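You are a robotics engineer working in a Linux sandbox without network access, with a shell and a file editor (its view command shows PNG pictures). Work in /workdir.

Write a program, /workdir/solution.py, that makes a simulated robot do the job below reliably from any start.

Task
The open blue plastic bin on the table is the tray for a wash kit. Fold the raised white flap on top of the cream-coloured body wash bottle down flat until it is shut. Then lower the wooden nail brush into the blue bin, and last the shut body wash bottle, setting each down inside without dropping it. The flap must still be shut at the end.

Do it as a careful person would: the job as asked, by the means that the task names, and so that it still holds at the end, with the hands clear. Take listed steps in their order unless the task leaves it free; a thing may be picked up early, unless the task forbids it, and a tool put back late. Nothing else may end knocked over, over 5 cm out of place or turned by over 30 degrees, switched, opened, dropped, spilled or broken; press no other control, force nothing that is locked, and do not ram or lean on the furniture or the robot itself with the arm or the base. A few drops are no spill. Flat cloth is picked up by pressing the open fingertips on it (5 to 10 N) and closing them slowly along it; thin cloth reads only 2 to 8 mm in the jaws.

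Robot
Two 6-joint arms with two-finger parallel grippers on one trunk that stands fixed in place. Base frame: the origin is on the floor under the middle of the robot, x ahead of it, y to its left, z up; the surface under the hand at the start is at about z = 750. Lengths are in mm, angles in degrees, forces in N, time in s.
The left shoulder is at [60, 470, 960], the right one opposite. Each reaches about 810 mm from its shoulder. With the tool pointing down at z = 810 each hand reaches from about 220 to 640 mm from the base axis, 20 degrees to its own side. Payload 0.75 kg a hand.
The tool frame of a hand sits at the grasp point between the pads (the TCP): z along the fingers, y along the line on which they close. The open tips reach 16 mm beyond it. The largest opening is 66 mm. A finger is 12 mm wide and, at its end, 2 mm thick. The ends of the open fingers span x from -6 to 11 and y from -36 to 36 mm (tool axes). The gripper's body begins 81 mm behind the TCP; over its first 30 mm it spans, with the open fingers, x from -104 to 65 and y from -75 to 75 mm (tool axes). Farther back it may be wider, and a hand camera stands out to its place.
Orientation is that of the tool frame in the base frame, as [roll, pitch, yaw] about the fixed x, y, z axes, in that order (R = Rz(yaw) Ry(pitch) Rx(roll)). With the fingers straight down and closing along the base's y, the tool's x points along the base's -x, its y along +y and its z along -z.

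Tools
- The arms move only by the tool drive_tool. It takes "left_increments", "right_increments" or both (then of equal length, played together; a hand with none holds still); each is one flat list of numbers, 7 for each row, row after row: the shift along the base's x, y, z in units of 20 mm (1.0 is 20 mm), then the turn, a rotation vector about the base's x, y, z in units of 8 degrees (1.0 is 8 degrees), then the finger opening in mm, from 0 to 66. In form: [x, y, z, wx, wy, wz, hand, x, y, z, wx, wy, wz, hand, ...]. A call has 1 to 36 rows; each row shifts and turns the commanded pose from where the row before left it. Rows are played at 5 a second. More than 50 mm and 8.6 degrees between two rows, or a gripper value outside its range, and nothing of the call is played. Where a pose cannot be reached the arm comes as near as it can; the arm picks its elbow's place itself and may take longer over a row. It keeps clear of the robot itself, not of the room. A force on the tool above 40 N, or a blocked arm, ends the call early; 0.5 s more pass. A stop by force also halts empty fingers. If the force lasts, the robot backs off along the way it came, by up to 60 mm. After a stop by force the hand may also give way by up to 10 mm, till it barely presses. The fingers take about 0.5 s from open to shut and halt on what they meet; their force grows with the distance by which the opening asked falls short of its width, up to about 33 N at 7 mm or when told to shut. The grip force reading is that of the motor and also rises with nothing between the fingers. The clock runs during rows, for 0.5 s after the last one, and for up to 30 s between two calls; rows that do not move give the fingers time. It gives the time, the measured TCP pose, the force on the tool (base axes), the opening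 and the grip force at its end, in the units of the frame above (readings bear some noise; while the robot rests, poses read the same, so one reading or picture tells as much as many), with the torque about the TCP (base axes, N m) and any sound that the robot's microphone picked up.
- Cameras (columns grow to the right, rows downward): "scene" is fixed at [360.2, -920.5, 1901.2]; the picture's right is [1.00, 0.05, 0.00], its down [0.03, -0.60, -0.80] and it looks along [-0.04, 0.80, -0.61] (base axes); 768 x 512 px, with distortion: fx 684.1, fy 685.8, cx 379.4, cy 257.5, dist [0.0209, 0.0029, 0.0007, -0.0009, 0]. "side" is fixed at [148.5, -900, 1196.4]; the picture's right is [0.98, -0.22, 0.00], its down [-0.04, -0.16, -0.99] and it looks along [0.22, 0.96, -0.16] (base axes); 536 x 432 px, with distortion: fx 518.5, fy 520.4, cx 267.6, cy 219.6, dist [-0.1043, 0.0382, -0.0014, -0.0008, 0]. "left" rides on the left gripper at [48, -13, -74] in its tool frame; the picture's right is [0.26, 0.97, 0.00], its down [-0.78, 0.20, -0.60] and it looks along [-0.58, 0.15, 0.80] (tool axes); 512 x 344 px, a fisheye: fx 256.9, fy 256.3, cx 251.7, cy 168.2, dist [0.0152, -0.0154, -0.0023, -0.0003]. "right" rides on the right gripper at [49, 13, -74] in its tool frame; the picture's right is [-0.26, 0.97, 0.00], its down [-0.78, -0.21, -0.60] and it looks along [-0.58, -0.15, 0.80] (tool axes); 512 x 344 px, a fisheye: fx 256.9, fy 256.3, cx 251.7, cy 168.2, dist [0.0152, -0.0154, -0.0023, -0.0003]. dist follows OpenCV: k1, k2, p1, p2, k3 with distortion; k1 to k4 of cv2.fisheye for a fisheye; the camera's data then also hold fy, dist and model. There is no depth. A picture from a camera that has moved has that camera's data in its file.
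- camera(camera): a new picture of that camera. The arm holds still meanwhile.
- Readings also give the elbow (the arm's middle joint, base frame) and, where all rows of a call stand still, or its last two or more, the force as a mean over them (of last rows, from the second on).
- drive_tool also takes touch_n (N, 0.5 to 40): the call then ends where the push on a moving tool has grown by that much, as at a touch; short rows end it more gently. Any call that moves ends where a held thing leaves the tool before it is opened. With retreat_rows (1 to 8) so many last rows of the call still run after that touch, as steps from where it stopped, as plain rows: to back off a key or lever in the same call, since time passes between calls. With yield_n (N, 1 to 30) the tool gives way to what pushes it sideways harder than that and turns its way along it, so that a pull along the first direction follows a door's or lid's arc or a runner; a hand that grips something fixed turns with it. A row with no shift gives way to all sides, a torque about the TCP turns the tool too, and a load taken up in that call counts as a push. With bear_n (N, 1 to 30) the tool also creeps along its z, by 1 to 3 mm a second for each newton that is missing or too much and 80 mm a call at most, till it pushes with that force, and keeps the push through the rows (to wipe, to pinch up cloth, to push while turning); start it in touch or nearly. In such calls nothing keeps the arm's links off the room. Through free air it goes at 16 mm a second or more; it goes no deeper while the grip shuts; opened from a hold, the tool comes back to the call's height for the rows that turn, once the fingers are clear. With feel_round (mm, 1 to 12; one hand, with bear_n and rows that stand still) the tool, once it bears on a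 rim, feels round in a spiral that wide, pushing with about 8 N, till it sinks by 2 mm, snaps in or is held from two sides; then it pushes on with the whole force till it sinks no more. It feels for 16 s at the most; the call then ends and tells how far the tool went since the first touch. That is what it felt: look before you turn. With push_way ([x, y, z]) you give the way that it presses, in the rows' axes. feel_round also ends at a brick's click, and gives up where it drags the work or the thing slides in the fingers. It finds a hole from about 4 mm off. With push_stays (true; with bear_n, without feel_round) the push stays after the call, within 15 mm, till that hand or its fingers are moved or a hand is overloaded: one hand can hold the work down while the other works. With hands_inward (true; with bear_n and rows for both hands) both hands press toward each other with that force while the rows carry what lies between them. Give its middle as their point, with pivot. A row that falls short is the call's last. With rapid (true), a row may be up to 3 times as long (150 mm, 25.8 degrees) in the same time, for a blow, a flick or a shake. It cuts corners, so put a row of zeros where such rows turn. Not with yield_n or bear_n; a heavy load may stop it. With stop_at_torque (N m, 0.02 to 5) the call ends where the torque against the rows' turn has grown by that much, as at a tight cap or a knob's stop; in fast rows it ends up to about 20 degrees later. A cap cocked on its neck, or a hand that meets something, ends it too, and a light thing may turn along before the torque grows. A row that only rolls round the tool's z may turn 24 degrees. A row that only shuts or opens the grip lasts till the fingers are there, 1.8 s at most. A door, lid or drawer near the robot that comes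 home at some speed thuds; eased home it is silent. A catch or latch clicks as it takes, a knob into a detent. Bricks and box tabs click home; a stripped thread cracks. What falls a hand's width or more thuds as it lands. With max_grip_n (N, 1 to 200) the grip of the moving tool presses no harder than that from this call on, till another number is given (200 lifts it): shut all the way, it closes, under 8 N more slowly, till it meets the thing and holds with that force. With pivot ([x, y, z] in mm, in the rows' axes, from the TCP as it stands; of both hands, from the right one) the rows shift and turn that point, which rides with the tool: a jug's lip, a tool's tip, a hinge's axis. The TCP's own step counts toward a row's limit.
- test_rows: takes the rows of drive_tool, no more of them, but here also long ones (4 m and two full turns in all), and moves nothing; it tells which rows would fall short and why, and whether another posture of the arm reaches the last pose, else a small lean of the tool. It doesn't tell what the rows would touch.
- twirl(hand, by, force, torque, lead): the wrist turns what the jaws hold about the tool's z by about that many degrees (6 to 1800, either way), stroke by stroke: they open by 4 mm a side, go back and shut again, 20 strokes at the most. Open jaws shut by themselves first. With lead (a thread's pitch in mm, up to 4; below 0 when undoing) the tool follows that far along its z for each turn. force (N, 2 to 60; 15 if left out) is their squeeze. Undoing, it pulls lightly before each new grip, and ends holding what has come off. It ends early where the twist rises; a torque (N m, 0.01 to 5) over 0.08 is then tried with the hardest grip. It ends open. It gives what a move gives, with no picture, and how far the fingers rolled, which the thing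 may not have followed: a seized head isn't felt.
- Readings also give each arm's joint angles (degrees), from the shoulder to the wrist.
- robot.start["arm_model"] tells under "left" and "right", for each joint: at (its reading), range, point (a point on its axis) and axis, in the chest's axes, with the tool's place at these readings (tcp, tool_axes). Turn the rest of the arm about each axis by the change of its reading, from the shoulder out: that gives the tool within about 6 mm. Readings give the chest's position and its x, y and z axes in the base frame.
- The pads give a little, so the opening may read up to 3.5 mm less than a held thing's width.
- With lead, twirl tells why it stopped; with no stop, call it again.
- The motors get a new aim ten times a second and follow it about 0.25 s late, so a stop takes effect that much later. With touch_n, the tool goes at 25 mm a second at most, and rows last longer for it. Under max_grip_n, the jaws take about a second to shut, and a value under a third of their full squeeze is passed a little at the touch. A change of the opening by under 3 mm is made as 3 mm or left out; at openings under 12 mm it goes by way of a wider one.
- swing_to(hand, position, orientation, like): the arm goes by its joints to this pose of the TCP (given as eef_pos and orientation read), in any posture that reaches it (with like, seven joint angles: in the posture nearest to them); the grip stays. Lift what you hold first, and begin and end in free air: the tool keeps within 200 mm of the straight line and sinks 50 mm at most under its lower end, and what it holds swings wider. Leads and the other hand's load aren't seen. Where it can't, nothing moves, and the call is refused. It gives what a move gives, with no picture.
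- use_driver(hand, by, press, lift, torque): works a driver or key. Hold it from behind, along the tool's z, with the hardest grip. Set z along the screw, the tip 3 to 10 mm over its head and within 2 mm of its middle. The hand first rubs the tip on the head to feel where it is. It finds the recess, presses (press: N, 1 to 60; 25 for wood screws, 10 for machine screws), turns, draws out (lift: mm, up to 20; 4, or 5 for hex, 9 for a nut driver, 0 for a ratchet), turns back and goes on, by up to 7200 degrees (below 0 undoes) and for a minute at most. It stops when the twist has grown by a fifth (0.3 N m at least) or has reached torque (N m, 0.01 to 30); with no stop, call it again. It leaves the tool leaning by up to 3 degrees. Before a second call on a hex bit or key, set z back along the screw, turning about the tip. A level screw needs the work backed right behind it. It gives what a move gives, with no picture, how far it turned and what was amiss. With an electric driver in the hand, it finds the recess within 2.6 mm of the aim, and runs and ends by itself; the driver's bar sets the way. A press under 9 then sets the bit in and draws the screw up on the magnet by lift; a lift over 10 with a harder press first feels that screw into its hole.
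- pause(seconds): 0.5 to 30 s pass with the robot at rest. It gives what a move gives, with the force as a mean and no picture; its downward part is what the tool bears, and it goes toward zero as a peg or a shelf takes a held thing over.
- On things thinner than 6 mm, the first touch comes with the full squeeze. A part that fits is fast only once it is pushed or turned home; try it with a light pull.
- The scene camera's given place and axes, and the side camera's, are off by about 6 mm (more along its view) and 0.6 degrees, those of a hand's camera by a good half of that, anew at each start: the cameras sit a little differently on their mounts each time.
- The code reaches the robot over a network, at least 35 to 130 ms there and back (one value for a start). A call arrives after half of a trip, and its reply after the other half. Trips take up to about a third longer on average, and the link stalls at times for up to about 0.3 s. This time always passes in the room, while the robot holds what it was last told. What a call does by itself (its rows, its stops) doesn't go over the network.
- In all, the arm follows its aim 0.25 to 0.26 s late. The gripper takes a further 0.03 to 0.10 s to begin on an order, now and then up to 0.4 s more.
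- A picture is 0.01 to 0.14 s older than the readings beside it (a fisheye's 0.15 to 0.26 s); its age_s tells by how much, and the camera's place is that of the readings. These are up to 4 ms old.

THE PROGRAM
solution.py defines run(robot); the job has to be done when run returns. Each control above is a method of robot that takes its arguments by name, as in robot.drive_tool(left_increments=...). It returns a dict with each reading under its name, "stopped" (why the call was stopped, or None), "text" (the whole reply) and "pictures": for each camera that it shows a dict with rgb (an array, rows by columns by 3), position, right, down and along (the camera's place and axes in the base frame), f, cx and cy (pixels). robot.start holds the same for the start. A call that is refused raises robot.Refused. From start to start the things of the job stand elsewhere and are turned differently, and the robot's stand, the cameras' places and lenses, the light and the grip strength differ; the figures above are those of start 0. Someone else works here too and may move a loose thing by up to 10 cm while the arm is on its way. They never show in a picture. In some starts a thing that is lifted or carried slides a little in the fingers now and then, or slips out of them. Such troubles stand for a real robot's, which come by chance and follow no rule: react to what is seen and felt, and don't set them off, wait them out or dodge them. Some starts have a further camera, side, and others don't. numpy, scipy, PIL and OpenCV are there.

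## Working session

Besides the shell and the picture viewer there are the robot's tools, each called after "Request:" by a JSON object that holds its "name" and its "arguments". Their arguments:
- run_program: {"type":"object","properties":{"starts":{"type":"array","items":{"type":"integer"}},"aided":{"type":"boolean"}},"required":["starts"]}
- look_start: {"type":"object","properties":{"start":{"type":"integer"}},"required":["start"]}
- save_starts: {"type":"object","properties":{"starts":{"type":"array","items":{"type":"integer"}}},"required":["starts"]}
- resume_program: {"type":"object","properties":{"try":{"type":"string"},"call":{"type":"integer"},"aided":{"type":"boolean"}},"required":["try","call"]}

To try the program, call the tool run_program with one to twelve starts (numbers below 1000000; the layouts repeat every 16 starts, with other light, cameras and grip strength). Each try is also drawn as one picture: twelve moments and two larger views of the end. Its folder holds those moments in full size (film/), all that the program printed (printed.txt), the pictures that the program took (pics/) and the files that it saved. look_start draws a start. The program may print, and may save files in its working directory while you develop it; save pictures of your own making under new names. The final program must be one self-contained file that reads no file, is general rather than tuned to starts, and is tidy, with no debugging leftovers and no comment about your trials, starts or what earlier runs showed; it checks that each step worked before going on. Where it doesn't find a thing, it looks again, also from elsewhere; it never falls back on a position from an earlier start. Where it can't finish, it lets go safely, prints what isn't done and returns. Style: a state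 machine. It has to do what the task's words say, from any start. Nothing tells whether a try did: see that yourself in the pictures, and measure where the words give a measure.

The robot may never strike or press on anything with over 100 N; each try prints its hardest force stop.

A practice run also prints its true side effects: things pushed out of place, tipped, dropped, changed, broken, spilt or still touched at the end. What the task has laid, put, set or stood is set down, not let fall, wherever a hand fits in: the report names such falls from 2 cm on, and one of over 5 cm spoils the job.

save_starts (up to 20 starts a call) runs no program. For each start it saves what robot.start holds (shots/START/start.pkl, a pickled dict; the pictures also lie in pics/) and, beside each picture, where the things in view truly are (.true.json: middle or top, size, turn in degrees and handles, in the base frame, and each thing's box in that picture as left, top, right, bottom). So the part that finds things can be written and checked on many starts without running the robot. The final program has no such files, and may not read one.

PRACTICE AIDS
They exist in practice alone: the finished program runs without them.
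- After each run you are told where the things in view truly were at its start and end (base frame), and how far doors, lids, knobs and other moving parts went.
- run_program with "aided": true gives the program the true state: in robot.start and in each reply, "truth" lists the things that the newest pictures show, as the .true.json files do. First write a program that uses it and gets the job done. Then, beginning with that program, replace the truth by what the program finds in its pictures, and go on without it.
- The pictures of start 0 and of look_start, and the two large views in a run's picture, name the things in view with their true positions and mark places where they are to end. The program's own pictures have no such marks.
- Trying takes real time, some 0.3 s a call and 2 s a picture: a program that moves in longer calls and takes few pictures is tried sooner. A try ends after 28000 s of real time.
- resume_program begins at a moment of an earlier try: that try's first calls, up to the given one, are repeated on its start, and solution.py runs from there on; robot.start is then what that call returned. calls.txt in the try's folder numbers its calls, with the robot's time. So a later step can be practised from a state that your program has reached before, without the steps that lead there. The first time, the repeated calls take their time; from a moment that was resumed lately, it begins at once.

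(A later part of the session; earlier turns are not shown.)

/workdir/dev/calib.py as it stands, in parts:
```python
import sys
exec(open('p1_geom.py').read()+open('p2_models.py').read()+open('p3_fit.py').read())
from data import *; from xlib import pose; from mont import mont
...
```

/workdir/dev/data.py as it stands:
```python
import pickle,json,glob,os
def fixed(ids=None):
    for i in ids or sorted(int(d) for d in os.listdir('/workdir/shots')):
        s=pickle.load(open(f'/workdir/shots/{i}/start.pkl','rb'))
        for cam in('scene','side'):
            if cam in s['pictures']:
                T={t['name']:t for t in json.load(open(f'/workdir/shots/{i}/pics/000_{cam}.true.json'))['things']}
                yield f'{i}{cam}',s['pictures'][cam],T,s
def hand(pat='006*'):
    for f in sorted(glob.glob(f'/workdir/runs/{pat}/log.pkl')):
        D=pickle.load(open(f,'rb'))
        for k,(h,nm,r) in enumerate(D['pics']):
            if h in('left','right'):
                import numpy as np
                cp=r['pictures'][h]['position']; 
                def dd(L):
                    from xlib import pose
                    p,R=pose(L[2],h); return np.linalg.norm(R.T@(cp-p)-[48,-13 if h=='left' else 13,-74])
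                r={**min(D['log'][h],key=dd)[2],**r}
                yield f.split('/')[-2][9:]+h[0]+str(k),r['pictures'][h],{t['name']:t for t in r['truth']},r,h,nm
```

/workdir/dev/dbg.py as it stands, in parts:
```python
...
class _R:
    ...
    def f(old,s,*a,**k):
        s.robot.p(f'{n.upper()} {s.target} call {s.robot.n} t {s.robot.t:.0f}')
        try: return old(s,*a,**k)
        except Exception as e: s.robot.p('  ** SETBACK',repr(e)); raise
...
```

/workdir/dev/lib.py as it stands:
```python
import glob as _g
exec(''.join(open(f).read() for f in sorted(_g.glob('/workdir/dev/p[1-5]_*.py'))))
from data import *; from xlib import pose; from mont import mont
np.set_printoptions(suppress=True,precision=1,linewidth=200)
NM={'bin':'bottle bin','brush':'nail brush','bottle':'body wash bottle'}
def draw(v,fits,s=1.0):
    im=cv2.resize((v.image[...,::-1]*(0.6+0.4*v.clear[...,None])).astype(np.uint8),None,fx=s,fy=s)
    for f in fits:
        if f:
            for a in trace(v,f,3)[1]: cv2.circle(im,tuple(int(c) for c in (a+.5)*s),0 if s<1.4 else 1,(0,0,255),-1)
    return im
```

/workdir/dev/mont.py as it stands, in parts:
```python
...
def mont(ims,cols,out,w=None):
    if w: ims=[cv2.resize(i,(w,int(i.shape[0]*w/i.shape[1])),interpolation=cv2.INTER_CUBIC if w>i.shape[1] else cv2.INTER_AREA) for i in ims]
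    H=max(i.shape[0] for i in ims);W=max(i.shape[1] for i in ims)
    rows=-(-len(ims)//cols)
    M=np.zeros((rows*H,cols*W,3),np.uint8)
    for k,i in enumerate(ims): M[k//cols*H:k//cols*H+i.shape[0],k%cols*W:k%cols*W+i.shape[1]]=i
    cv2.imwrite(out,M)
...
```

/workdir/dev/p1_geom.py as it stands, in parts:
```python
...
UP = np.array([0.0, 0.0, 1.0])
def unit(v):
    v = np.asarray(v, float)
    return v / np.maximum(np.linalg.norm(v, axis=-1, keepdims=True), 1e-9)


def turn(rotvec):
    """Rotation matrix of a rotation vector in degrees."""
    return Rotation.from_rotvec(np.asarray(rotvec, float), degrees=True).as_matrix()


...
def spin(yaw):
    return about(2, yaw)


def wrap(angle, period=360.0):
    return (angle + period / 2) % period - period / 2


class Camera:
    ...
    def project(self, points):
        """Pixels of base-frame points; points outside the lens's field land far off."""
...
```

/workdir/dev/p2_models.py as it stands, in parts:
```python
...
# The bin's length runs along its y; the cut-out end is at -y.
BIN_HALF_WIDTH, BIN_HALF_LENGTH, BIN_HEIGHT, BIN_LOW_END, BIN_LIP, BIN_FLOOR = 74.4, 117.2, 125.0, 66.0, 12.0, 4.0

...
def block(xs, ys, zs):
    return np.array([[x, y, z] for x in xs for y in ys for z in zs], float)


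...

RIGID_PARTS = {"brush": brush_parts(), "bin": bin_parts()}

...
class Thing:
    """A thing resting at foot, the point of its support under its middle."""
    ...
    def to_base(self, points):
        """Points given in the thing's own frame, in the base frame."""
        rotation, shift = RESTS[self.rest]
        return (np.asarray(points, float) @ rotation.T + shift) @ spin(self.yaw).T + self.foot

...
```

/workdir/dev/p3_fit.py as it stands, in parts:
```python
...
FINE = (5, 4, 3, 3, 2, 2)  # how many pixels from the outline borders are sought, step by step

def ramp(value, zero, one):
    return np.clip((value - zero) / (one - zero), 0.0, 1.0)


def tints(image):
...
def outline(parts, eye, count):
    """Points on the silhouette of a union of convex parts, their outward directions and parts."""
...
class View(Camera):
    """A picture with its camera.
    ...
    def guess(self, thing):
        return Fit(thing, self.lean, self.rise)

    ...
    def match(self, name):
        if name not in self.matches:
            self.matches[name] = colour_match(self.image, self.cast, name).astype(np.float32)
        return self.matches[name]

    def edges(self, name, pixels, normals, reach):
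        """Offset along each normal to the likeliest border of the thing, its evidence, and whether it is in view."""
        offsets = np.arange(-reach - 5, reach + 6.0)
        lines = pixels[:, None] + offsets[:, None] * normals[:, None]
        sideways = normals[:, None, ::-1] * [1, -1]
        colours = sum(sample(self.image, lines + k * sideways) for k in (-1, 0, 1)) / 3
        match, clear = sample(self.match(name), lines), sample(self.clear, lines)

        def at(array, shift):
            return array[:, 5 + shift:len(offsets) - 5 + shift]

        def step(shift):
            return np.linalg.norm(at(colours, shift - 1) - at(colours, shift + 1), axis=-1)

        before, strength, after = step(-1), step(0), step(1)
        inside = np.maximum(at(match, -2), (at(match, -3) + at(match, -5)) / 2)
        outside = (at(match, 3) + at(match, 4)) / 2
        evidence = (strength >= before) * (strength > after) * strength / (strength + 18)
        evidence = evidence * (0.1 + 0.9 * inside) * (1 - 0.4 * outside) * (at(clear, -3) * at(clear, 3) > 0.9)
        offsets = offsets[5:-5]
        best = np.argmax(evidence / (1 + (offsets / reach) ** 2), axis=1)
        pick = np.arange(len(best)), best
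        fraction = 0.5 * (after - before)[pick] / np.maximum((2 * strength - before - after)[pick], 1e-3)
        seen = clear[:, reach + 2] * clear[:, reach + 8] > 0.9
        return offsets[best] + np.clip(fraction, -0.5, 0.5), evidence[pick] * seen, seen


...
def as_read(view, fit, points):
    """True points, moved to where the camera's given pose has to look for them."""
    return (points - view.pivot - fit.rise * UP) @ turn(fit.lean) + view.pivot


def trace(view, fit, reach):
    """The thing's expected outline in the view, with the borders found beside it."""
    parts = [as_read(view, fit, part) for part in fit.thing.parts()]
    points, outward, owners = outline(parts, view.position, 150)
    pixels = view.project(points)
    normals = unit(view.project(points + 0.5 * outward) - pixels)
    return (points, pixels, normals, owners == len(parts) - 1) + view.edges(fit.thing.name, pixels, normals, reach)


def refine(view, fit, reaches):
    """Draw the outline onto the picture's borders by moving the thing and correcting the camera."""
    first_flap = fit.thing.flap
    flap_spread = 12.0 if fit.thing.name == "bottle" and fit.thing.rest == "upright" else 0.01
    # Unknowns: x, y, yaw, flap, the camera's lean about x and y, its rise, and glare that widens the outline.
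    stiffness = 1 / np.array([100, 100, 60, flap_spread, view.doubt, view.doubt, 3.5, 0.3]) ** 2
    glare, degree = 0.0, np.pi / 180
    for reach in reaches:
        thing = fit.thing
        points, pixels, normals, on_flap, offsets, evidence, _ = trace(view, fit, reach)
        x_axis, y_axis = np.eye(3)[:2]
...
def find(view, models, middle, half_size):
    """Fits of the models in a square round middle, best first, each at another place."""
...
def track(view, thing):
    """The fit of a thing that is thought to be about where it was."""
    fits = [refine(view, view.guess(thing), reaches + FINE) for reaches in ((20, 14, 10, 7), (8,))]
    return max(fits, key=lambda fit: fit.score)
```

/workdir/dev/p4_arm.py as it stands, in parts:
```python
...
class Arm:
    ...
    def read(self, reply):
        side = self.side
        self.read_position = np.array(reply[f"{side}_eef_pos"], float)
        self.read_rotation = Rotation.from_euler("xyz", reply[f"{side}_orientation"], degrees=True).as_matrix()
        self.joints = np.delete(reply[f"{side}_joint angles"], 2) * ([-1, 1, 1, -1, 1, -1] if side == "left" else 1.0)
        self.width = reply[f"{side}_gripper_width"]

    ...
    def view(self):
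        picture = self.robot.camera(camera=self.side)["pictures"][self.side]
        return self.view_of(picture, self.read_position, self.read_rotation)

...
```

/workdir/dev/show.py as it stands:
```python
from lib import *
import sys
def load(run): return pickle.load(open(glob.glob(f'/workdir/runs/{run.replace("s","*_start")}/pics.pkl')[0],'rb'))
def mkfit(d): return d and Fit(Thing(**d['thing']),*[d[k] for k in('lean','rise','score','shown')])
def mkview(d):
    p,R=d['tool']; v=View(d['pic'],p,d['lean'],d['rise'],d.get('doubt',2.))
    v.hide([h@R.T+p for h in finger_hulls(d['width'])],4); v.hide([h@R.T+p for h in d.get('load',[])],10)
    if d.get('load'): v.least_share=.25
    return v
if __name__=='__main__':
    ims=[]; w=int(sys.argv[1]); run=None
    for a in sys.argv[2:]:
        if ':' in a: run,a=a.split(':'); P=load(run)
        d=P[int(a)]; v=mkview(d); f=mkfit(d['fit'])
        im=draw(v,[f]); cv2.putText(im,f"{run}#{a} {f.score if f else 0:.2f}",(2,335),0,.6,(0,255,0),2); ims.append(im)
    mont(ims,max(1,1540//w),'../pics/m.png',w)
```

View /workdir/pics/m.png

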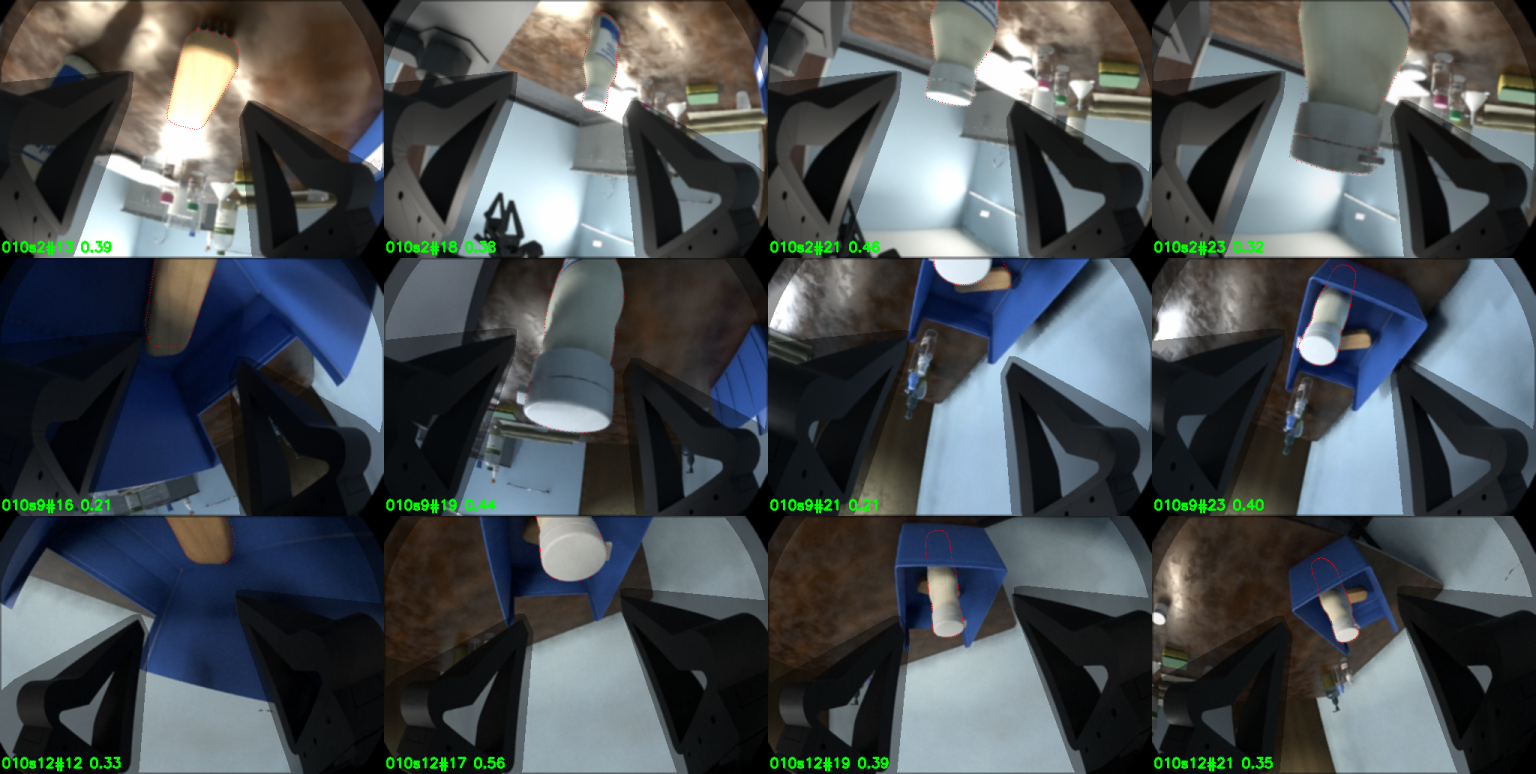

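```bash
cd /workdir; grep -A14 -B6 -m1 '^      \.176 ' runs/010_start9/log.txt | sed -e 's/  */ /g; s/STOP.*/STOP/; s/stops so.*//' | cut -c1-170; grep '^ *17[56]\b' runs/010_start9/calls.txt | cut -c1-300
```

```text
 .170 t303 l n8 d[ 41.9 -158.7 -35.1] at [ 440.5 186.2 1025.9] F [-18. 16. -10.] w 66.0 flap -0.0 rerr [ 0.5 -0. -0.4] 
 see#32 bottle z1021 s0.32 sh1.00 upright [601.8 103.1 754. ] yaw 128 flap 1 lean [ 3.5 2.5 -0.3] rise -5.8 err [ 52.8 -26.9] -13.4
 .172 t307 l n8 d[ -53.7 -130.1 -2. ] at [ 388.5 59.5 1023.4] F [-15. 21. -9.] w 66.0 flap -0.0 rerr [0.8 0.1 0.4] 
 see#33 bottle z1018 s0.26 sh1.00 upright [615. 154.1 754. ] yaw -63 flap 0 lean [ 1.6 2.7 -0.3] rise -6.6 err [66. 24.1] -23.6
 .174 t312 l n14 d[ 86.7 309.1 22.2] at [ 476.9 352.6 1036. ] F [ 18. -12. 4.] w 66.0 flap -0.0 rerr [ 0.6 1.3 -1.2] 
 see#34 bottle z1031 s0.27 sh0.47 upright [471.9 97.8 754. ] yaw 30 flap 110 lean [ 0.8 3.4 -0.3] rise -4.8 err [-77.1 -32.2] 69.3
 .176 t316 l n11 d[148. 147.9 -28.5] at [ 483.6 339.9 1035.7] F [10. -6. 6.] w 66.0 flap -0.0 rerr [ 8. 15.3 -66.6] STOP
 .177 t317 l n10 d[137.8 164.4 -17.2] at [ 495.2 326.7 1033.9] F [16. -6. 6.] w 66.0 flap -0.0 rerr [ 5.6 13.2 -58.1] STOP
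 .178 t318 l n9 d[125.7 179.6 -15.1] at [ 505.3 317.2 1032.2] F [15. -7. 9.] w 66.0 flap -0.0 rerr [ 3.7 11.6 -51.1] STOP
 .179 t319 l n9 d[115. 186.6 -13.4] at [ 511.1 309. 1031.7] F [10. -6. 4.] w 66.0 flap -0.0 rerr [ 2.1 10.1 -47. ] STOP
 ** SETBACK Setback('the arm is held up on its way')
RECOVER bottle call 179 t 319
 .180 t320 l n2 d[0. 0. 0.] at [ 511. 309.3 1031.5] F [10. -6. 5.] w 66.0 flap -0.0 rerr [ 2.2 10.2 -47.2] 
 .181 t321 l n2 d[0. 0. 0.] at [ 510.8 309.4 1031.4] F [10. -5. 4.] w 66.0 flap -0.0 rerr [ 2.3 10.2 -47.3] 
SEARCH bottle call 181 t 321
 .182 t323 l n7 d[ -49.2 -132.9 0.2] at [ 459.5 180.5 1035.6] F [-20. 14. -10.] w 66.0 flap -0.0 rerr [-0.9 -0.2 -0.2] 
 see#35 bottle z1031 s0.37 sh1.00 upright [546.6 124.4 754. ] yaw -39 flap 0 lean [ 1.3 3.3 -0.3] rise -2.7 err [-2.4 -5.6] 0.2
 .184 t327 l n6 d[-106.8 -58. 6.4] at [ 357.2 120.8 1030.3] F [ 11. -11. 1.] w 66.0 flap -0.0 rerr [0. 0.4 0.2] 
 see#36 bottle z1025 s0.24 sh1.00 upright [631.4 130. 754. ] yaw 140 flap 0 lean [ 2.3 2.8 -0.3] rise -5.4 err [82.4 -0. ] -1.5
 .186 t331 l n11 d[128.9 221.2 23.1] at [ 480.7 341.1 1065.1] F [-21. 6. -12.] w 66.0 flap -0.0 rerr [ 0.2 -0.8 -0.1] 
 .187 t332 l n3 d[ 4.5 -4.1 -31.8] at [ 486.4 336.8 1041.1] F [-1. -2. 8.] w 66.0 flap -0.0 rerr [ 0.2 1.1 -0. ] 
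175 312.6 s camera
176 315.5 s drive_tool
```

```bash
cd /workdir/dev; cat > t6.py <<'E'
from show import *
import lib
def truthfit(d,v,flip=0):
    t=d['truth'][NM[d['name']]]; k=d['fit']['thing']
    return Thing(d['name'],np.array([*k['foot'][:2],750.]),t['yaw']+wrap(k['yaw']-t['yaw'],180)+flip)
if __name__=='__main__':
  ims=[]
  for run,k in(('010s0',1),('010s9',22),('010s12',18)):
    d=load(run)[k]; v=mkview(d); f=track(v,truthfit(d,v)); print(f)
    im=draw(v,[f],3); 
    for z,y in((125,BIN_HALF_LENGTH-12),(125,BIN_HALF_LENGTH-3),(66,-BIN_HALF_LENGTH+3)):
        for p in v.project(as_read(v,f,f.thing.to_base(block(np.linspace(-70,70,8),(y,),(z,))))): cv2.circle(im,tuple(int(c) for c in (p+.5)*3),1,(0,255,0),-1)
    c=(v.project(as_read(v,f,f.thing.foot+[0,0,100]))*3).astype(int); x0=max(c[0]-280,0); y0=max(c[1]-330,0)
    ims.append(np.clip(im[y0:y0+700,x0:x0+560]*1.5,0,255).astype(np.uint8))
  mont(ims,3,'../pics/m.png',500)
E
python3 t6.py
```

```text
Fit(thing=Thing(name='bin', foot=array([330.7, 363.4, 750. ]), yaw=np.float64(88.16255514594047), rest='upright', flap=0.0), lean=array([-4.2, -0.1,  0.6]), rise=np.float64(3.2353719010643087), score=0.5249560458303052, shown=0.9027027027027027)
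Fit(thing=Thing(name='bin', foot=array([626.3, 104.2, 750. ]), yaw=np.float64(47.71305410550457), rest='upright', flap=0.0), lean=array([ 1.2,  2.9, -0.3]), rise=np.float64(-5.072889488776631), score=0.6065285218555626, shown=0.88268156424581)
Fit(thing=Thing(name='bin', foot=array([566.7, -16.1, 750. ]), yaw=np.float64(99.90902473165232), rest='upright', flap=0.0), lean=array([ 1.3, -2. , -0.3]), rise=np.float64(5.7037038718819675), score=0.6008021389229946, shown=0.7358490566037735)
```

View /workdir/pics/m.png

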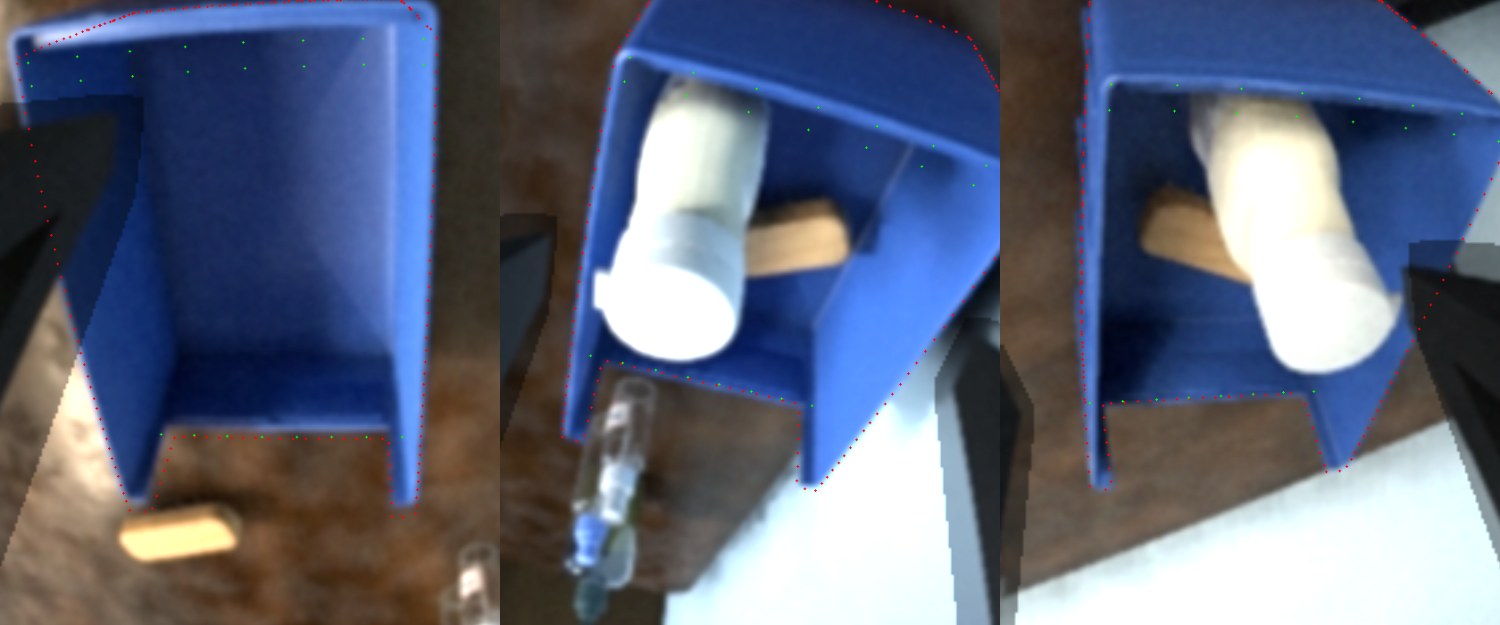

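```bash
cd /workdir/dev; python3 - <<'E'
s=open('p3_fit.py').read()
s=s.replace("(1 - 0.4 * outside)","(1 - RARITY[name] * outside)")
s=s.replace("\n\n\ndef ramp(","\nRARITY = {\"bin\": 0.9, \"brush\": 0.4, \"bottle\": 0.4}  # how unlikely a thing's colour is just outside it\n\n\ndef ramp(")
open('p3_fit.py','w').write(s)
E
cat > t7.py <<'E'
from t6 import *
import lib,time
D=[(r,k,d) for r in('010s0','010s2','010s9','010s12') for k,d in enumerate(load(r)) if d['name']=='bin' and d['fit']]
D=[x for x in D if not(x[0]=='010s2' and x[1]>60)]
rng=np.random.default_rng(0)
for r,k,d in D:
    v=mkview(d); t=d['truth']['bottle bin']; T=Thing('bin',np.array([*t['centre'][:2],750.]),t['yaw']); s=f"{r}#{k:2d} {str(d['held']):6s}"
    for rar in(0.4,0.9,1.0):
        RARITY['bin']=rar
        F=[track(v,replace(T,foot=T.foot+[*rng.uniform(-18,18,2),0],yaw=T.yaw+rng.uniform(-5,5))) for _ in range(8)]
        b=max(F,key=lambda f:f.score); fl=track(v,replace(b.thing,yaw=b.thing.yaw+180))
        far=max(track(v,replace(T,foot=T.foot+spin(a)@[70,0,0])).score*1 for a in range(0,360,90))
        s+=f" | {b.score:.2f} sh{b.shown:.2f} ok{sum(np.linalg.norm(f.thing.foot-b.thing.foot)<4 for f in F)} flip {fl.score:.2f} far {far:.2f} {(b.thing.foot-T.foot)[:2].round()}"
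    print(s)
E
OMP_NUM_THREADS=1 python3 t7.py
```

```text
010s0# 1 None   | 0.53 sh0.90 ok8 flip 0.54 far 0.38 [13.  2.] | 0.49 sh0.90 ok8 flip 0.51 far 0.35 [13.  3.] | 0.49 sh0.90 ok8 flip 0.51 far 0.49 [13.  3.]
010s0#12 brush  | 0.65 sh0.43 ok8 flip 0.38 far 0.37 [4. 5.] | 0.65 sh0.44 ok8 flip 0.37 far 0.30 [3. 5.] | 0.65 sh0.44 ok8 flip 0.37 far 0.38 [3. 5.]
010s0#13 brush  | 0.72 sh0.33 ok8 flip 0.59 far 0.44 [3. 2.] | 0.72 sh0.33 ok8 flip 0.56 far 0.42 [3. 2.] | 0.72 sh0.33 ok8 flip 0.56 far 0.43 [3. 2.]
010s0#18 bottle | 0.72 sh0.59 ok8 flip 0.61 far 0.35 [-6.  3.] | 0.72 sh0.59 ok8 flip 0.60 far 0.37 [-6.  3.] | 0.72 sh0.59 ok8 flip 0.60 far 0.38 [-6.  3.]
010s0#20 None   | 0.53 sh0.65 ok2 flip 0.44 far 0.21 [-9.  1.] | 0.53 sh0.65 ok4 flip 0.44 far 0.24 [-9.  1.] | 0.53 sh0.65 ok3 flip 0.44 far 0.53 [-9.  1.]
010s0#21 None   | 0.43 sh0.80 ok8 flip 0.44 far 0.23 [16.  5.] | 0.40 sh0.79 ok8 flip 0.41 far 0.23 [16.  5.] | 0.39 sh0.80 ok8 flip 0.41 far 0.23 [16.  5.]
010s0#22 None   | 0.53 sh0.90 ok5 flip 0.46 far 0.25 [-2.  6.] | 0.52 sh0.90 ok5 flip 0.46 far 0.27 [-2.  6.] | 0.52 sh0.90 ok7 flip 0.46 far 0.28 [-2.  6.]
010s2# 1 None   | 0.58 sh0.90 ok8 flip 0.43 far 0.24 [-0. -9.] | 0.58 sh0.90 ok8 flip 0.43 far 0.25 [-0. -9.] | 0.58 sh0.90 ok8 flip 0.43 far 0.24 [-0. -9.]
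010s2#16 brush  | 0.71 sh0.35 ok8 flip 0.27 far 0.32 [-1.  2.] | 0.70 sh0.35 ok8 flip 0.24 far 0.31 [-1.  2.] | 0.70 sh0.35 ok8 flip 0.24 far 0.30 [-1.  2.]
010s2#56 bottle | 0.12 sh0.05 ok5 flip 0.07 far 0.04 [-2. -1.] | 0.12 sh0.05 ok2 flip 0.07 far 0.04 [-2. -1.] | 0.12 sh0.05 ok6 flip 0.08 far 0.04 [-2. -1.]
010s2#57 bottle | 0.17 sh0.06 ok7 flip 0.15 far 0.03 [-4.  3.] | 0.17 sh0.06 ok6 flip 0.15 far 0.02 [-4.  3.] | 0.17 sh0.06 ok5 flip 0.15 far 0.02 [-4.  3.]
010s2#59 None   | 0.59 sh0.96 ok8 flip 0.42 far 0.23 [-1. -5.] | 0.59 sh0.96 ok8 flip 0.42 far 0.23 [-1. -5.] | 0.59 sh0.96 ok8 flip 0.40 far 0.23 [-1. -5.]
010s9# 1 None   | 0.59 sh0.94 ok8 flip 0.57 far 0.14 [-2. -7.] | 0.59 sh0.94 ok8 flip 0.57 far 0.04 [-2. -7.] | 0.59 sh0.94 ok8 flip 0.57 far 0.09 [-2. -7.]
010s9#15 brush  | 0.70 sh0.36 ok8 flip 0.47 far 0.70 [ -3. -13.] | 0.69 sh0.36 ok8 flip 0.47 far 0.64 [ -3. -13.] | 0.69 sh0.36 ok8 flip 0.47 far 0.17 [ -3. -13.]
010s9#20 bottle | 0.70 sh0.58 ok7 flip 0.68 far 0.21 [-3.  1.] | 0.68 sh0.58 ok6 flip 0.66 far 0.68 [-3.  1.] | 0.68 sh0.58 ok5 flip 0.66 far 0.68 [-3.  1.]
010s9#22 None   | 0.61 sh0.88 ok8 flip 0.59 far 0.21 [-3. -7.] | 0.59 sh0.88 ok8 flip 0.57 far 0.17 [-3. -7.] | 0.59 sh0.88 ok8 flip 0.57 far 0.16 [-3. -7.]
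010s12# 1 None   | 0.63 sh0.87 ok8 flip 0.59 far 0.35 [ 7. -7.] | 0.63 sh0.87 ok8 flip 0.60 far 0.63 [ 7. -7.] | 0.63 sh0.87 ok8 flip 0.59 far 0.63 [ 7. -7.]
010s12#11 brush  | 0.66 sh0.38 ok8 flip 0.56 far 0.33 [3. 2.] | 0.66 sh0.38 ok8 flip 0.56 far 0.33 [3. 2.] | 0.67 sh0.38 ok8 flip 0.56 far 0.33 [3. 2.]
010s12#16 bottle | 0.67 sh0.72 ok8 flip 0.60 far 0.43 [ 5. -3.] | 0.67 sh0.72 ok8 flip 0.59 far 0.67 [ 5. -3.] | 0.67 sh0.72 ok8 flip 0.60 far 0.67 [ 5. -3.]
010s12#18 None   | 0.60 sh0.74 ok8 flip 0.55 far 0.39 [ 9. -8.] | 0.58 sh0.74 ok8 flip 0.54 far 0.40 [ 9. -8.] | 0.59 sh0.74 ok8 flip 0.53 far 0.40 [ 9. -8.]
010s12#23 None   | 0.65 sh0.89 ok8 flip 0.61 far 0.37 [ 7. -6.] | 0.65 sh0.89 ok8 flip 0.61 far 0.29 [ 7. -6.] | 0.65 sh0.89 ok8 flip 0.61 far 0.65 [ 7. -6.]
```

```bash
cd /workdir/dev; cat > t8.py <<'E'
from t6 import *
ims=[]
for r,k in(('010s0',1),('010s0',21),('010s2',1)):
    d=load(r)[k]; v=mkview(d); t=d['truth']['bottle bin']; T=Thing('bin',np.array([*t['centre'][:2],750.]),t['yaw'])
    F=[refine(v,v.guess(replace(T,foot=T.foot+[dx,dy,0])),FINE) for dx in(-6,0,6) for dy in(-4,4)]
    for f in F: print(r,k,'%.2f'%f.score,f.thing.foot-T.foot,f.lean,'%.1f'%f.rise)
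    v.doubt=4; f=track(v,T); print(' free','%.2f'%f.score,f.thing.foot-T.foot,f.lean,'%.1f'%f.rise, v.lean,v.rise)
    f=F[3]; im=draw(v,[f],3); m=cv2.resize(v.match('bin'),None,fx=3,fy=3)
    c=(v.project(as_read(v,f,f.thing.foot+[0,0,100]))*3).astype(int); x0=max(c[0]-280,0); y0=max(c[1]-380,0)
    ims.append(np.clip(im[y0:y0+720,x0:x0+560]*1.3,0,255).astype(np.uint8)); 
    if k==1 and r=='010s0': ims.append(np.repeat((m[y0:y0+720,x0:x0+560,None]*255).astype(np.uint8),3,2)); print(np.asarray(d['pic']['rgb'])[54:76:2,200])
mont(ims,4,'../pics/m.png',385)
E
OMP_NUM_THREADS=1 python3 t8.py
```

```text
010s0 1 0.47 [5.8 3.6 0. ] [-3.8 -1.   0.6] 1.3
010s0 1 0.46 [3.4 3.4 0. ] [-3.9 -0.4  0.6] 3.2
010s0 1 0.38 [2.7 2.5 0. ] [-4.  -0.1  0.6] -1.0
010s0 1 0.47 [3.5 3.4 0. ] [-3.9 -0.4  0.6] 3.2
010s0 1 0.49 [14.9  3.4  0. ] [-3.8 -0.6  0.6] 2.4
010s0 1 0.43 [6.6 2.6 0. ] [-4.2  0.   0.6] 3.4
 free 0.51 [21.3 10.4  0. ] [-1.4 -2.   0.6] 2.4 [-3.8  0.3  0.6] 0.045255608715174304
[[ 27  26  37]
 [ 28  27  43]
 [ 27  36  57]
 [ 62  81 123]
 [ 75 101 155]
 [ 67  92 145]
 [ 66  89 145]
 [ 67  89 139]
 [ 19  35  68]
 [ 11  21  48]
 [ 10  20  48]]
010s0 21 0.10 [-5.  -1.7  0. ] [-4.  -0.3  0.6] 10.6
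010s0 21 0.39 [2. 5. 0.] [-3.4  0.4  0.6] 5.7
010s0 21 0.39 [1.9 5.  0. ] [-3.4  0.4  0.6] 5.7
010s0 21 0.38 [1.8 5.  0. ] [-3.4  0.4  0.6] 5.8
010s0 21 0.38 [1.8 4.9 0. ] [-3.4  0.4  0.6] 5.8
010s0 21 0.38 [1.8 4.9 0. ] [-3.4  0.4  0.6] 5.8
 free 0.45 [20.5 14.8  0. ] [ 0.3 -0.7  0.6] 9.2 [-3.9 -0.1  0.6] 9.811843345992742
010s2 1 0.57 [-0.5 -9.   0. ] [ 1.6 -1.7 -2.9] 1.8
010s2 1 0.25 [6.5 6.8 0. ] [ 0.9 -1.9 -2.9] 0.7
010s2 1 0.58 [-0.4 -9.1  0. ] [ 1.6 -1.8 -2.9] 1.7
010s2 1 0.25 [6.4 6.8 0. ] [ 0.9 -1.9 -2.9] 0.6
010s2 1 0.18 [13.4  2.2  0. ] [ 1.9 -2.2 -2.9] 0.8
010s2 1 0.24 [6.8 7.7 0. ] [ 0.7 -1.9 -2.9] 0.7
 free 0.58 [-0.4 -9.1  0. ] [ 1.6 -1.8 -2.9] 1.7 [ 0.   0.  -2.9] 0.0
```

View /workdir/pics/m.png

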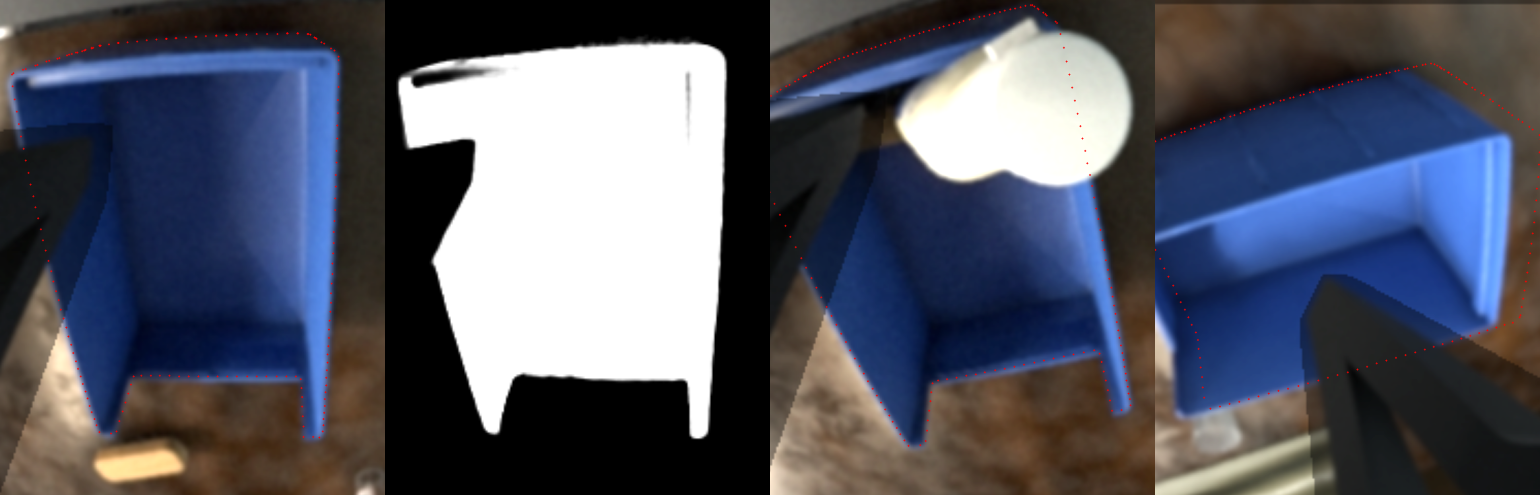

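```bash
cd /workdir/dev; cat > t9.py <<'E'
from t6 import *
ims=[]
def wire(im,pr,T,s):
    for z in(0,66,125):
        P=T.to_base(np.array([[-75,-117.5,z],[75,-117.5,z],[75,117.5,z],[-75,117.5,z],[-75,-117.5,z]]))
        for a,b in zip(P,P[1:]):
            for p in pr(np.linspace(a,b,16)): cv2.circle(im,tuple(int(c) for c in (p+.5)*s),1,(0,0,255) if z!=66 else (0,255,0),-1)
for nm,pic,T,s in fixed([12,28,44,5,21,37]):
    if nm not in('12side','28side','44side','12scene','5side','21side'): continue
    v=View(pic); t=T['bottle bin']; f=track(v,Thing('bin',np.array([*t['centre'][:2],750.]),t['yaw'])); 
    c=v.project(as_read(v,f,f.thing.foot+[0,0,60])); w=np.ptp(trace(v,f,3)[1],axis=0).max()*.58; s=380/w/1.5
    im=cv2.resize(np.asarray(pic['rgb'])[...,::-1],None,fx=s,fy=s,interpolation=cv2.INTER_CUBIC); im=(255*(im/255)**.6).astype(np.uint8)
    wire(im,lambda P:v.project(as_read(v,f,P)),f.thing,s); x0,y0=np.maximum((c*s).astype(int)-[253,200],0); ims.append(im[y0:y0+400,x0:x0+506]); print(nm,f.score)
mont(ims[:6],3,'../pics/m.png')
E
OMP_NUM_THREADS=1 python3 t9.py
```

```text
12scene 0.6635083612623013
12side 0.597977675175147
28side 0.5420178533691556
44side 0.5627596296946079
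5side 0.5694276460549681
21side 0.5570826926898388
```

View /workdir/pics/m.png

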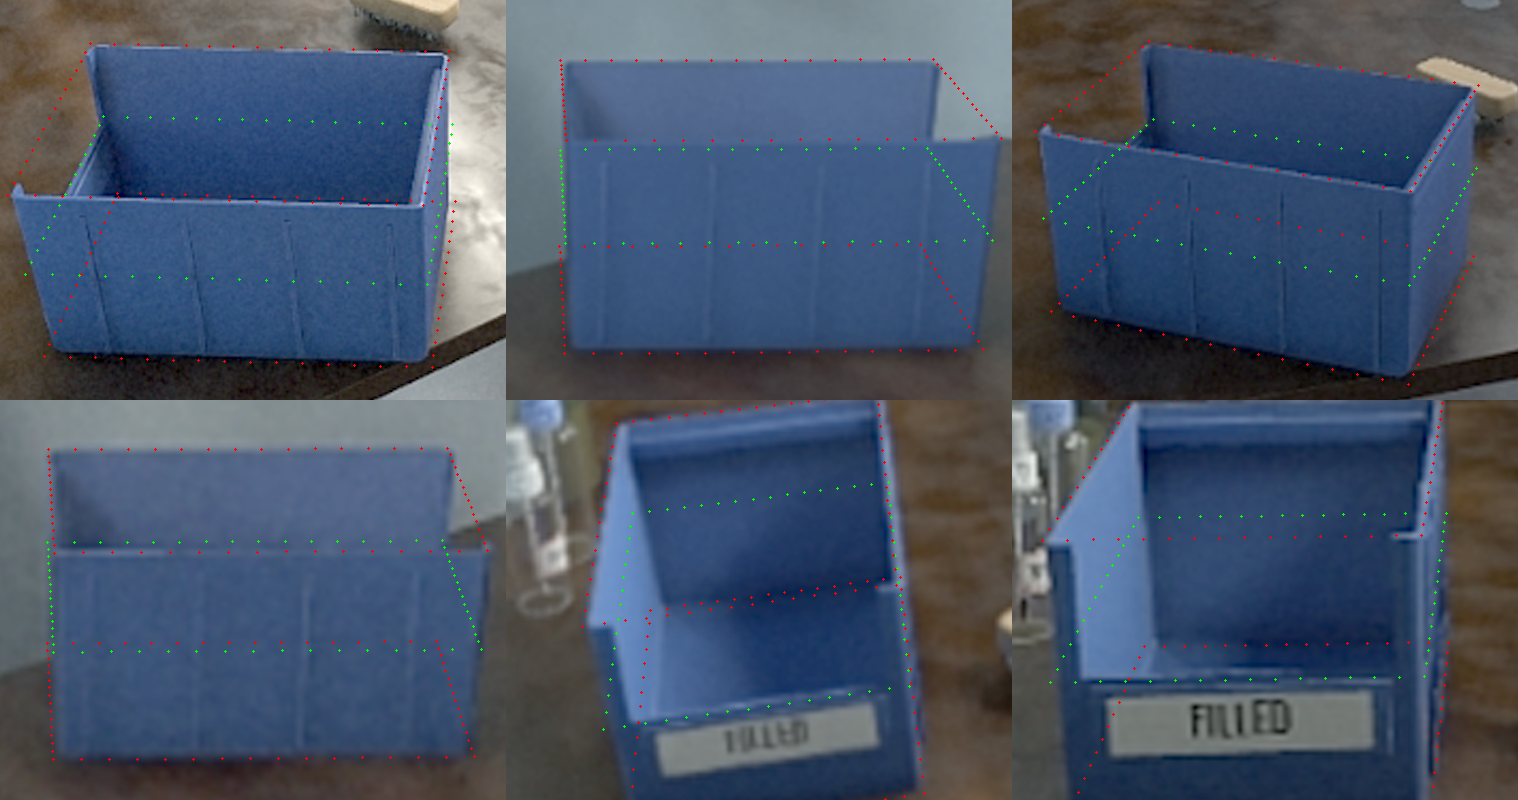

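```bash
cd /workdir/dev; python3 - <<'E'
s=open('p3_fit.py').read()
s=s.replace("(1 - RARITY[name] * outside)","(1 - 0.4 * outside)")
s=s.replace("RARITY = {\"bin\": 0.9, \"brush\": 0.4, \"bottle\": 0.4}  # how unlikely a thing's colour is just outside it\n","")
a=s.index('def trace('); b=s.index('def refine(')
s=s[:a]+'''def trace(view, fit, reach):
    """The thing's expected outline in the view, with the borders found beside it."""
    thing, parts = fit.thing, fit.thing.parts()
    eye = turn(fit.lean) @ (view.position - view.pivot) + view.pivot + fit.rise * UP
    points, outward, owners = outline(parts, eye, 150)
    on_flap = owners == len(parts) - 1
    if thing.name == "bin":
        # A wall seen edge-on mirrors the table, so its foot does not show; the rim always does.
        heights = points[:, 2] - thing.foot[2]
        keep = (heights < BIN_HEIGHT - 0.1) & ((heights > 3) | (np.abs(outward[:, 2]) > 0.13))
        points = np.vstack([points[keep], thing.to_base(BIN_RIM[:, 0])])
        across = unit(np.cross(BIN_RIM[:, 1] @ spin(thing.yaw).T, points[-len(BIN_RIM):] - eye))
        outward, on_flap = np.vstack([outward[keep], across]), np.zeros(len(points), bool)
    pixels = view.project(as_read(view, fit, points))
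    normals = unit(view.project(as_read(view, fit, points + 0.5 * outward)) - pixels)
    return (as_read(view, fit, points), pixels, normals, on_flap) + view.edges(thing.name, pixels, normals, reach)


'''+s[b:]
open('p3_fit.py','w').write(s)
s=open('p2_models.py').read()
s=s.replace('''RIGID_PARTS = {''','''def bin_rim():
    """Points on the outer edge of the three high walls, each with the edge's direction, clockwise from above."""
    corners = np.array([[-1, -1, 1], [-1, 1, 1], [1, 1, 1], [1, -1, 1]]) * [BIN_HALF_WIDTH, BIN_HALF_LENGTH, BIN_HEIGHT]
    return np.array([(a + (b - a) * share, unit(b - a)) for a, b in zip(corners, corners[1:])
                     for share in np.linspace(0.02, 0.98, 32)])


BIN_RIM = bin_rim()
RIGID_PARTS = {''')
s=s.replace("74.4, 117.2, 125.0, 66.0, 12.0, 4.0","74.4, 117.2, 125.0, 66.0, 11.0, 4.0")
open('p2_models.py','w').write(s)
s=open('t7.py').read().replace("for rar in(0.4,0.9,1.0):\n        RARITY['bin']=rar","for rar in(0.4,):")
open('t7.py','w').write(s)
E
python3 - <<'E'
exec(open('/workdir/dev/lib.py').read().split('from data')[0])
v=type('V',(),{})
T=Thing('bin',np.zeros(3)); eye=np.array([0,0,400.])
print(unit(np.cross(BIN_RIM[:,1],BIN_RIM[:,0]-eye))[[16,48,80]].round(2),BIN_RIM[[16,48,80],0])
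E
OMP_NUM_THREADS=1 python3 t7.py; cat t1.py
```

```text
[[-0.97  0.    0.26]
 [-0.    0.92  0.39]
 [ 0.97  0.    0.26]] [[-74.4          3.62941935 125.        ]
 [  2.304      117.2        125.        ]
 [ 74.4         -3.62941935 125.        ]]
010s0# 1 None   | 0.58 sh0.90 ok8 flip 0.44 far 0.37 [3. 4.]
010s0#12 brush  | 0.68 sh0.43 ok8 flip 0.30 far 0.30 [3. 5.]
010s0#13 brush  | 0.73 sh0.33 ok8 flip 0.55 far 0.48 [3. 2.]
010s0#18 bottle | 0.75 sh0.61 ok8 flip 0.62 far 0.41 [-7.  3.]
010s0#20 None   | 0.49 sh0.69 ok3 flip 0.40 far 0.23 [-7.  3.]
010s0#21 None   | 0.52 sh0.81 ok6 flip 0.38 far 0.21 [3. 6.]
010s0#22 None   | 0.50 sh0.92 ok1 flip 0.43 far 0.27 [-2.  6.]
010s2# 1 None   | 0.59 sh0.92 ok8 flip 0.42 far 0.25 [-4. -6.]
010s2#16 brush  | 0.73 sh0.42 ok8 flip 0.40 far 0.48 [-2.  0.]
010s2#56 bottle | 0.12 sh0.05 ok6 flip 0.05 far 0.06 [-3. -1.]
010s2#57 bottle | 0.12 sh0.04 ok7 flip 0.13 far 0.04 [-6.  4.]
010s2#59 None   | 0.59 sh0.96 ok8 flip 0.41 far 0.26 [-3. -3.]
010s9# 1 None   | 0.58 sh0.93 ok8 flip 0.54 far 0.13 [-2. -8.]
010s9#15 brush  | 0.68 sh0.37 ok8 flip 0.39 far 0.17 [ -3. -14.]
010s9#20 bottle | 0.68 sh0.52 ok3 flip 0.61 far 0.21 [-5. -2.]
010s9#22 None   | 0.59 sh0.90 ok8 flip 0.56 far 0.13 [-4. -6.]
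010s12# 1 None   | 0.57 sh0.82 ok4 flip 0.53 far 0.23 [ 6. -2.]
010s12#11 brush  | 0.58 sh0.39 ok6 flip 0.44 far 0.31 [1. 5.]
010s12#16 bottle | 0.63 sh0.77 ok4 flip 0.56 far 0.46 [ 4. -3.]
010s12#18 None   | 0.55 sh0.75 ok8 flip 0.51 far 0.39 [  7. -12.]
010s12#23 None   | 0.57 sh0.91 ok1 flip 0.53 far 0.35 [11. -1.]
from lib import *
import time,sys
from multiprocessing import Pool
def one(a):
    n,p,T,s=a; v=View(p); o=[]
    for name in NM:
        t0=time.time(); m=Thing(name,np.array([0,0,750.]),flap=110 if name=='bottle' else 0)
        f=find(v,[m],[450,0],700); t=T[NM[name]]
        o.append((n,name,*( [*(f.thing.foot[:2]-t['centre'][:2]),wrap(f.thing.yaw-t['yaw'],360 if name=='bin' else 180),f.score,f.shown,f.thing.flap] if f else [999,999,0,0,0,0]),time.time()-t0))
    return o
if __name__=='__main__':
    cv2.setNumThreads(1)
    R=[x for o in Pool(2).map(one,list(fixed())) for x in o]
    bad=[]
    for name in NM:
        A=np.array([r[2:] for r in R if r[1]==name]); ok=(np.hypot(A[:,0],A[:,1])<45)&(abs(A[:,2])<20)
        print(name,ok.sum(),len(A),'sd',A[ok,:3].std(0),'max',abs(A[ok,:3]).max(0),'score*100',np.percentile(A[ok,3],[0,5,20,50,100])*100,'t',A[:,-1].mean())
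        for r,k in zip([r for r in R if r[1]==name],ok):
            if not k: print('   ',r[0],np.array(r[2:5]),round(r[5],2),round(r[6],2),round(r[7])); bad.append(r[:2])
    ims=[]
    F={n:(p,T) for n,p,T,s in fixed()}
    for n,name in bad:
        p,T=F[n]; l,t,r,b=T[NM[name]].get('box',[0,0,100,100]); H=max(b-t,r-l)*1.6+20; cx,cy=(l+r)/2,(t+b)/2; s=200/H
        im=cv2.warpAffine(p['rgb'][...,::-1],np.array([[s,0,100-s*cx],[0,s,100-s*cy]]),(200,200),flags=cv2.INTER_CUBIC); cv2.putText(im,n+' '+name,(2,12),0,.45,(0,255,0)); ims.append(im)
    mont(ims,7,'../pics/m.png')
```

```bash
cd /workdir/dev; python3 - <<'E'
s=open('p3_fit.py').read()
s=s.replace('''        evidence = evidence * (0.1 + 0.9 * inside) * (1 - 0.4 * outside) * (at(clear, -3) * at(clear, 3) > 0.9)
''','''        # Where the bin's rim has a wall beyond it, its outer edge is the one that darkens outward.
        inner_edge = (name == "bin") * (at(colours, 1) > at(colours, -1))[..., 2]
        evidence *= (0.1 + 0.9 * inside) * (1 - (0.4 + 0.5 * inner_edge) * outside) * (at(clear, -3) * at(clear, 3) > 0.9)
''')
open('p3_fit.py','w').write(s)
s=open('t1.py').read()
s=s.replace("f=find(v,[m],[450,0],700); t=T[NM[name]]","f=(find(v,[m],[450,0],700) or [None])[0]; t=T[NM[name]]")
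s=s[:s.index("    ims=[]")]
open('t1.py','w').write(s)
E
OMP_NUM_THREADS=1 python3 t7.py; OMP_NUM_THREADS=1 python3 t1.py
```

```text
010s0# 1 None   | 0.58 sh0.90 ok8 flip 0.44 far 0.37 [3. 4.]
010s0#12 brush  | 0.68 sh0.43 ok8 flip 0.30 far 0.31 [3. 5.]
010s0#13 brush  | 0.73 sh0.33 ok8 flip 0.51 far 0.48 [3. 2.]
010s0#18 bottle | 0.75 sh0.61 ok8 flip 0.61 far 0.45 [-7.  3.]
010s0#20 None   | 0.49 sh0.69 ok3 flip 0.40 far 0.23 [-8.  3.]
010s0#21 None   | 0.51 sh0.80 ok6 flip 0.38 far 0.21 [3. 6.]
010s0#22 None   | 0.50 sh0.92 ok2 flip 0.43 far 0.27 [-2.  6.]
010s2# 1 None   | 0.59 sh0.92 ok8 flip 0.42 far 0.24 [-4. -6.]
010s2#16 brush  | 0.73 sh0.51 ok8 flip 0.36 far 0.59 [-2.  1.]
010s2#56 bottle | 0.12 sh0.05 ok6 flip 0.05 far 0.06 [-3. -1.]
010s2#57 bottle | 0.12 sh0.04 ok7 flip 0.13 far 0.04 [-6.  4.]
010s2#59 None   | 0.59 sh0.96 ok8 flip 0.40 far 0.30 [-3. -3.]
010s9# 1 None   | 0.58 sh0.93 ok8 flip 0.54 far 0.11 [-2. -8.]
010s9#15 brush  | 0.67 sh0.37 ok8 flip 0.39 far 0.65 [ -3. -14.]
010s9#20 bottle | 0.68 sh0.52 ok8 flip 0.61 far 0.10 [-5. -2.]
010s9#22 None   | 0.59 sh0.90 ok8 flip 0.56 far 0.13 [-4. -5.]
010s12# 1 None   | 0.55 sh0.82 ok3 flip 0.42 far 0.23 [ 7. -7.]
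010s12#11 brush  | 0.55 sh0.51 ok4 flip 0.44 far 0.31 [3. 2.]
010s12#16 bottle | 0.63 sh0.77 ok8 flip 0.56 far 0.45 [ 4. -3.]
010s12#18 None   | 0.55 sh0.75 ok8 flip 0.51 far 0.28 [  7. -12.]
010s12#23 None   | 0.55 sh0.91 ok8 flip 0.52 far 0.32 [ 7. -6.]
bin 109 120 sd [8.  9.4 0.6] max [23.7 32.1  2.5] score*100 [26.3 46.7 51.6 56.1 70.3] t 1.6573341985543568
    0scene [   3.4    7.6 -179.9] 0.53 1.0 0
    6side [ 121.8    5.8 -120.2] 0.26 1.0 0
    14side [ 59.1 -10.4  72. ] 0.2 1.0 0
    19side [  -5.9   -3.6 -178.8] 0.52 1.0 0
    27side [  2.2   4.  179.5] 0.4 1.0 0
    37side [-187.8   35.3  -19. ] 0.3 1.0 0
    39scene [   9.6  -13.3 -179.5] 0.36 1.0 0
    49scene [-39.1 -16.2  90.7] 0.32 1.0 0
    54side [ 149.3    8.5 -114.4] 0.21 1.0 0
    57side [ 36.7  35.1 179.9] 0.56 1.0 0
    59side [  5.4  14.3 179.8] 0.44 1.0 0
brush 117 120 sd [10.2 11.1  1.2] max [41.5 39.1  7.8] score*100 [24.6 50.7 64.4 74.1 87.2] t 0.24376064936319988
    14side [ 53.  -23.7   0.1] 0.4 1.0 0
    39scene [ 47.2 -28.6  -0.3] 0.15 1.0 0
    49scene [28.2 11.9 25.9] 0.38 1.0 0
bottle 109 120 sd [8.9 9.  1.5] max [28.9 31.8  5.2] score*100 [35.1 52.  62.1 70.3 86. ] t 1.8602655112743378
    5side [-109.3 -466.8  -83.3] 0.33 1.0 112
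    12scene [  64.2 -418.4   17.3] 0.3 1.0 117
    14side [ 683.9 -512.1  -50. ] 0.24 1.0 109
    21side [ 514.2 -443.9  -66.7] 0.3 1.0 116
    23scene [ 363.1 -511.9  -53.4] 0.38 1.0 113
    28side [-88.4 -78.9  -5.6] 0.2 1.0 131
    39scene [-140.6 -507.8   22.3] 0.22 1.0 112
    46side [-120.3 -472.7   55.7] 0.36 1.0 109
    49scene [   1.  -291.5   61.3] 0.41 1.0 105
    50scene [322.8 251.9  83.6] 0.36 1.0 127
    53side [-199.8 -329.4  -80.3] 0.35 1.0 113
```

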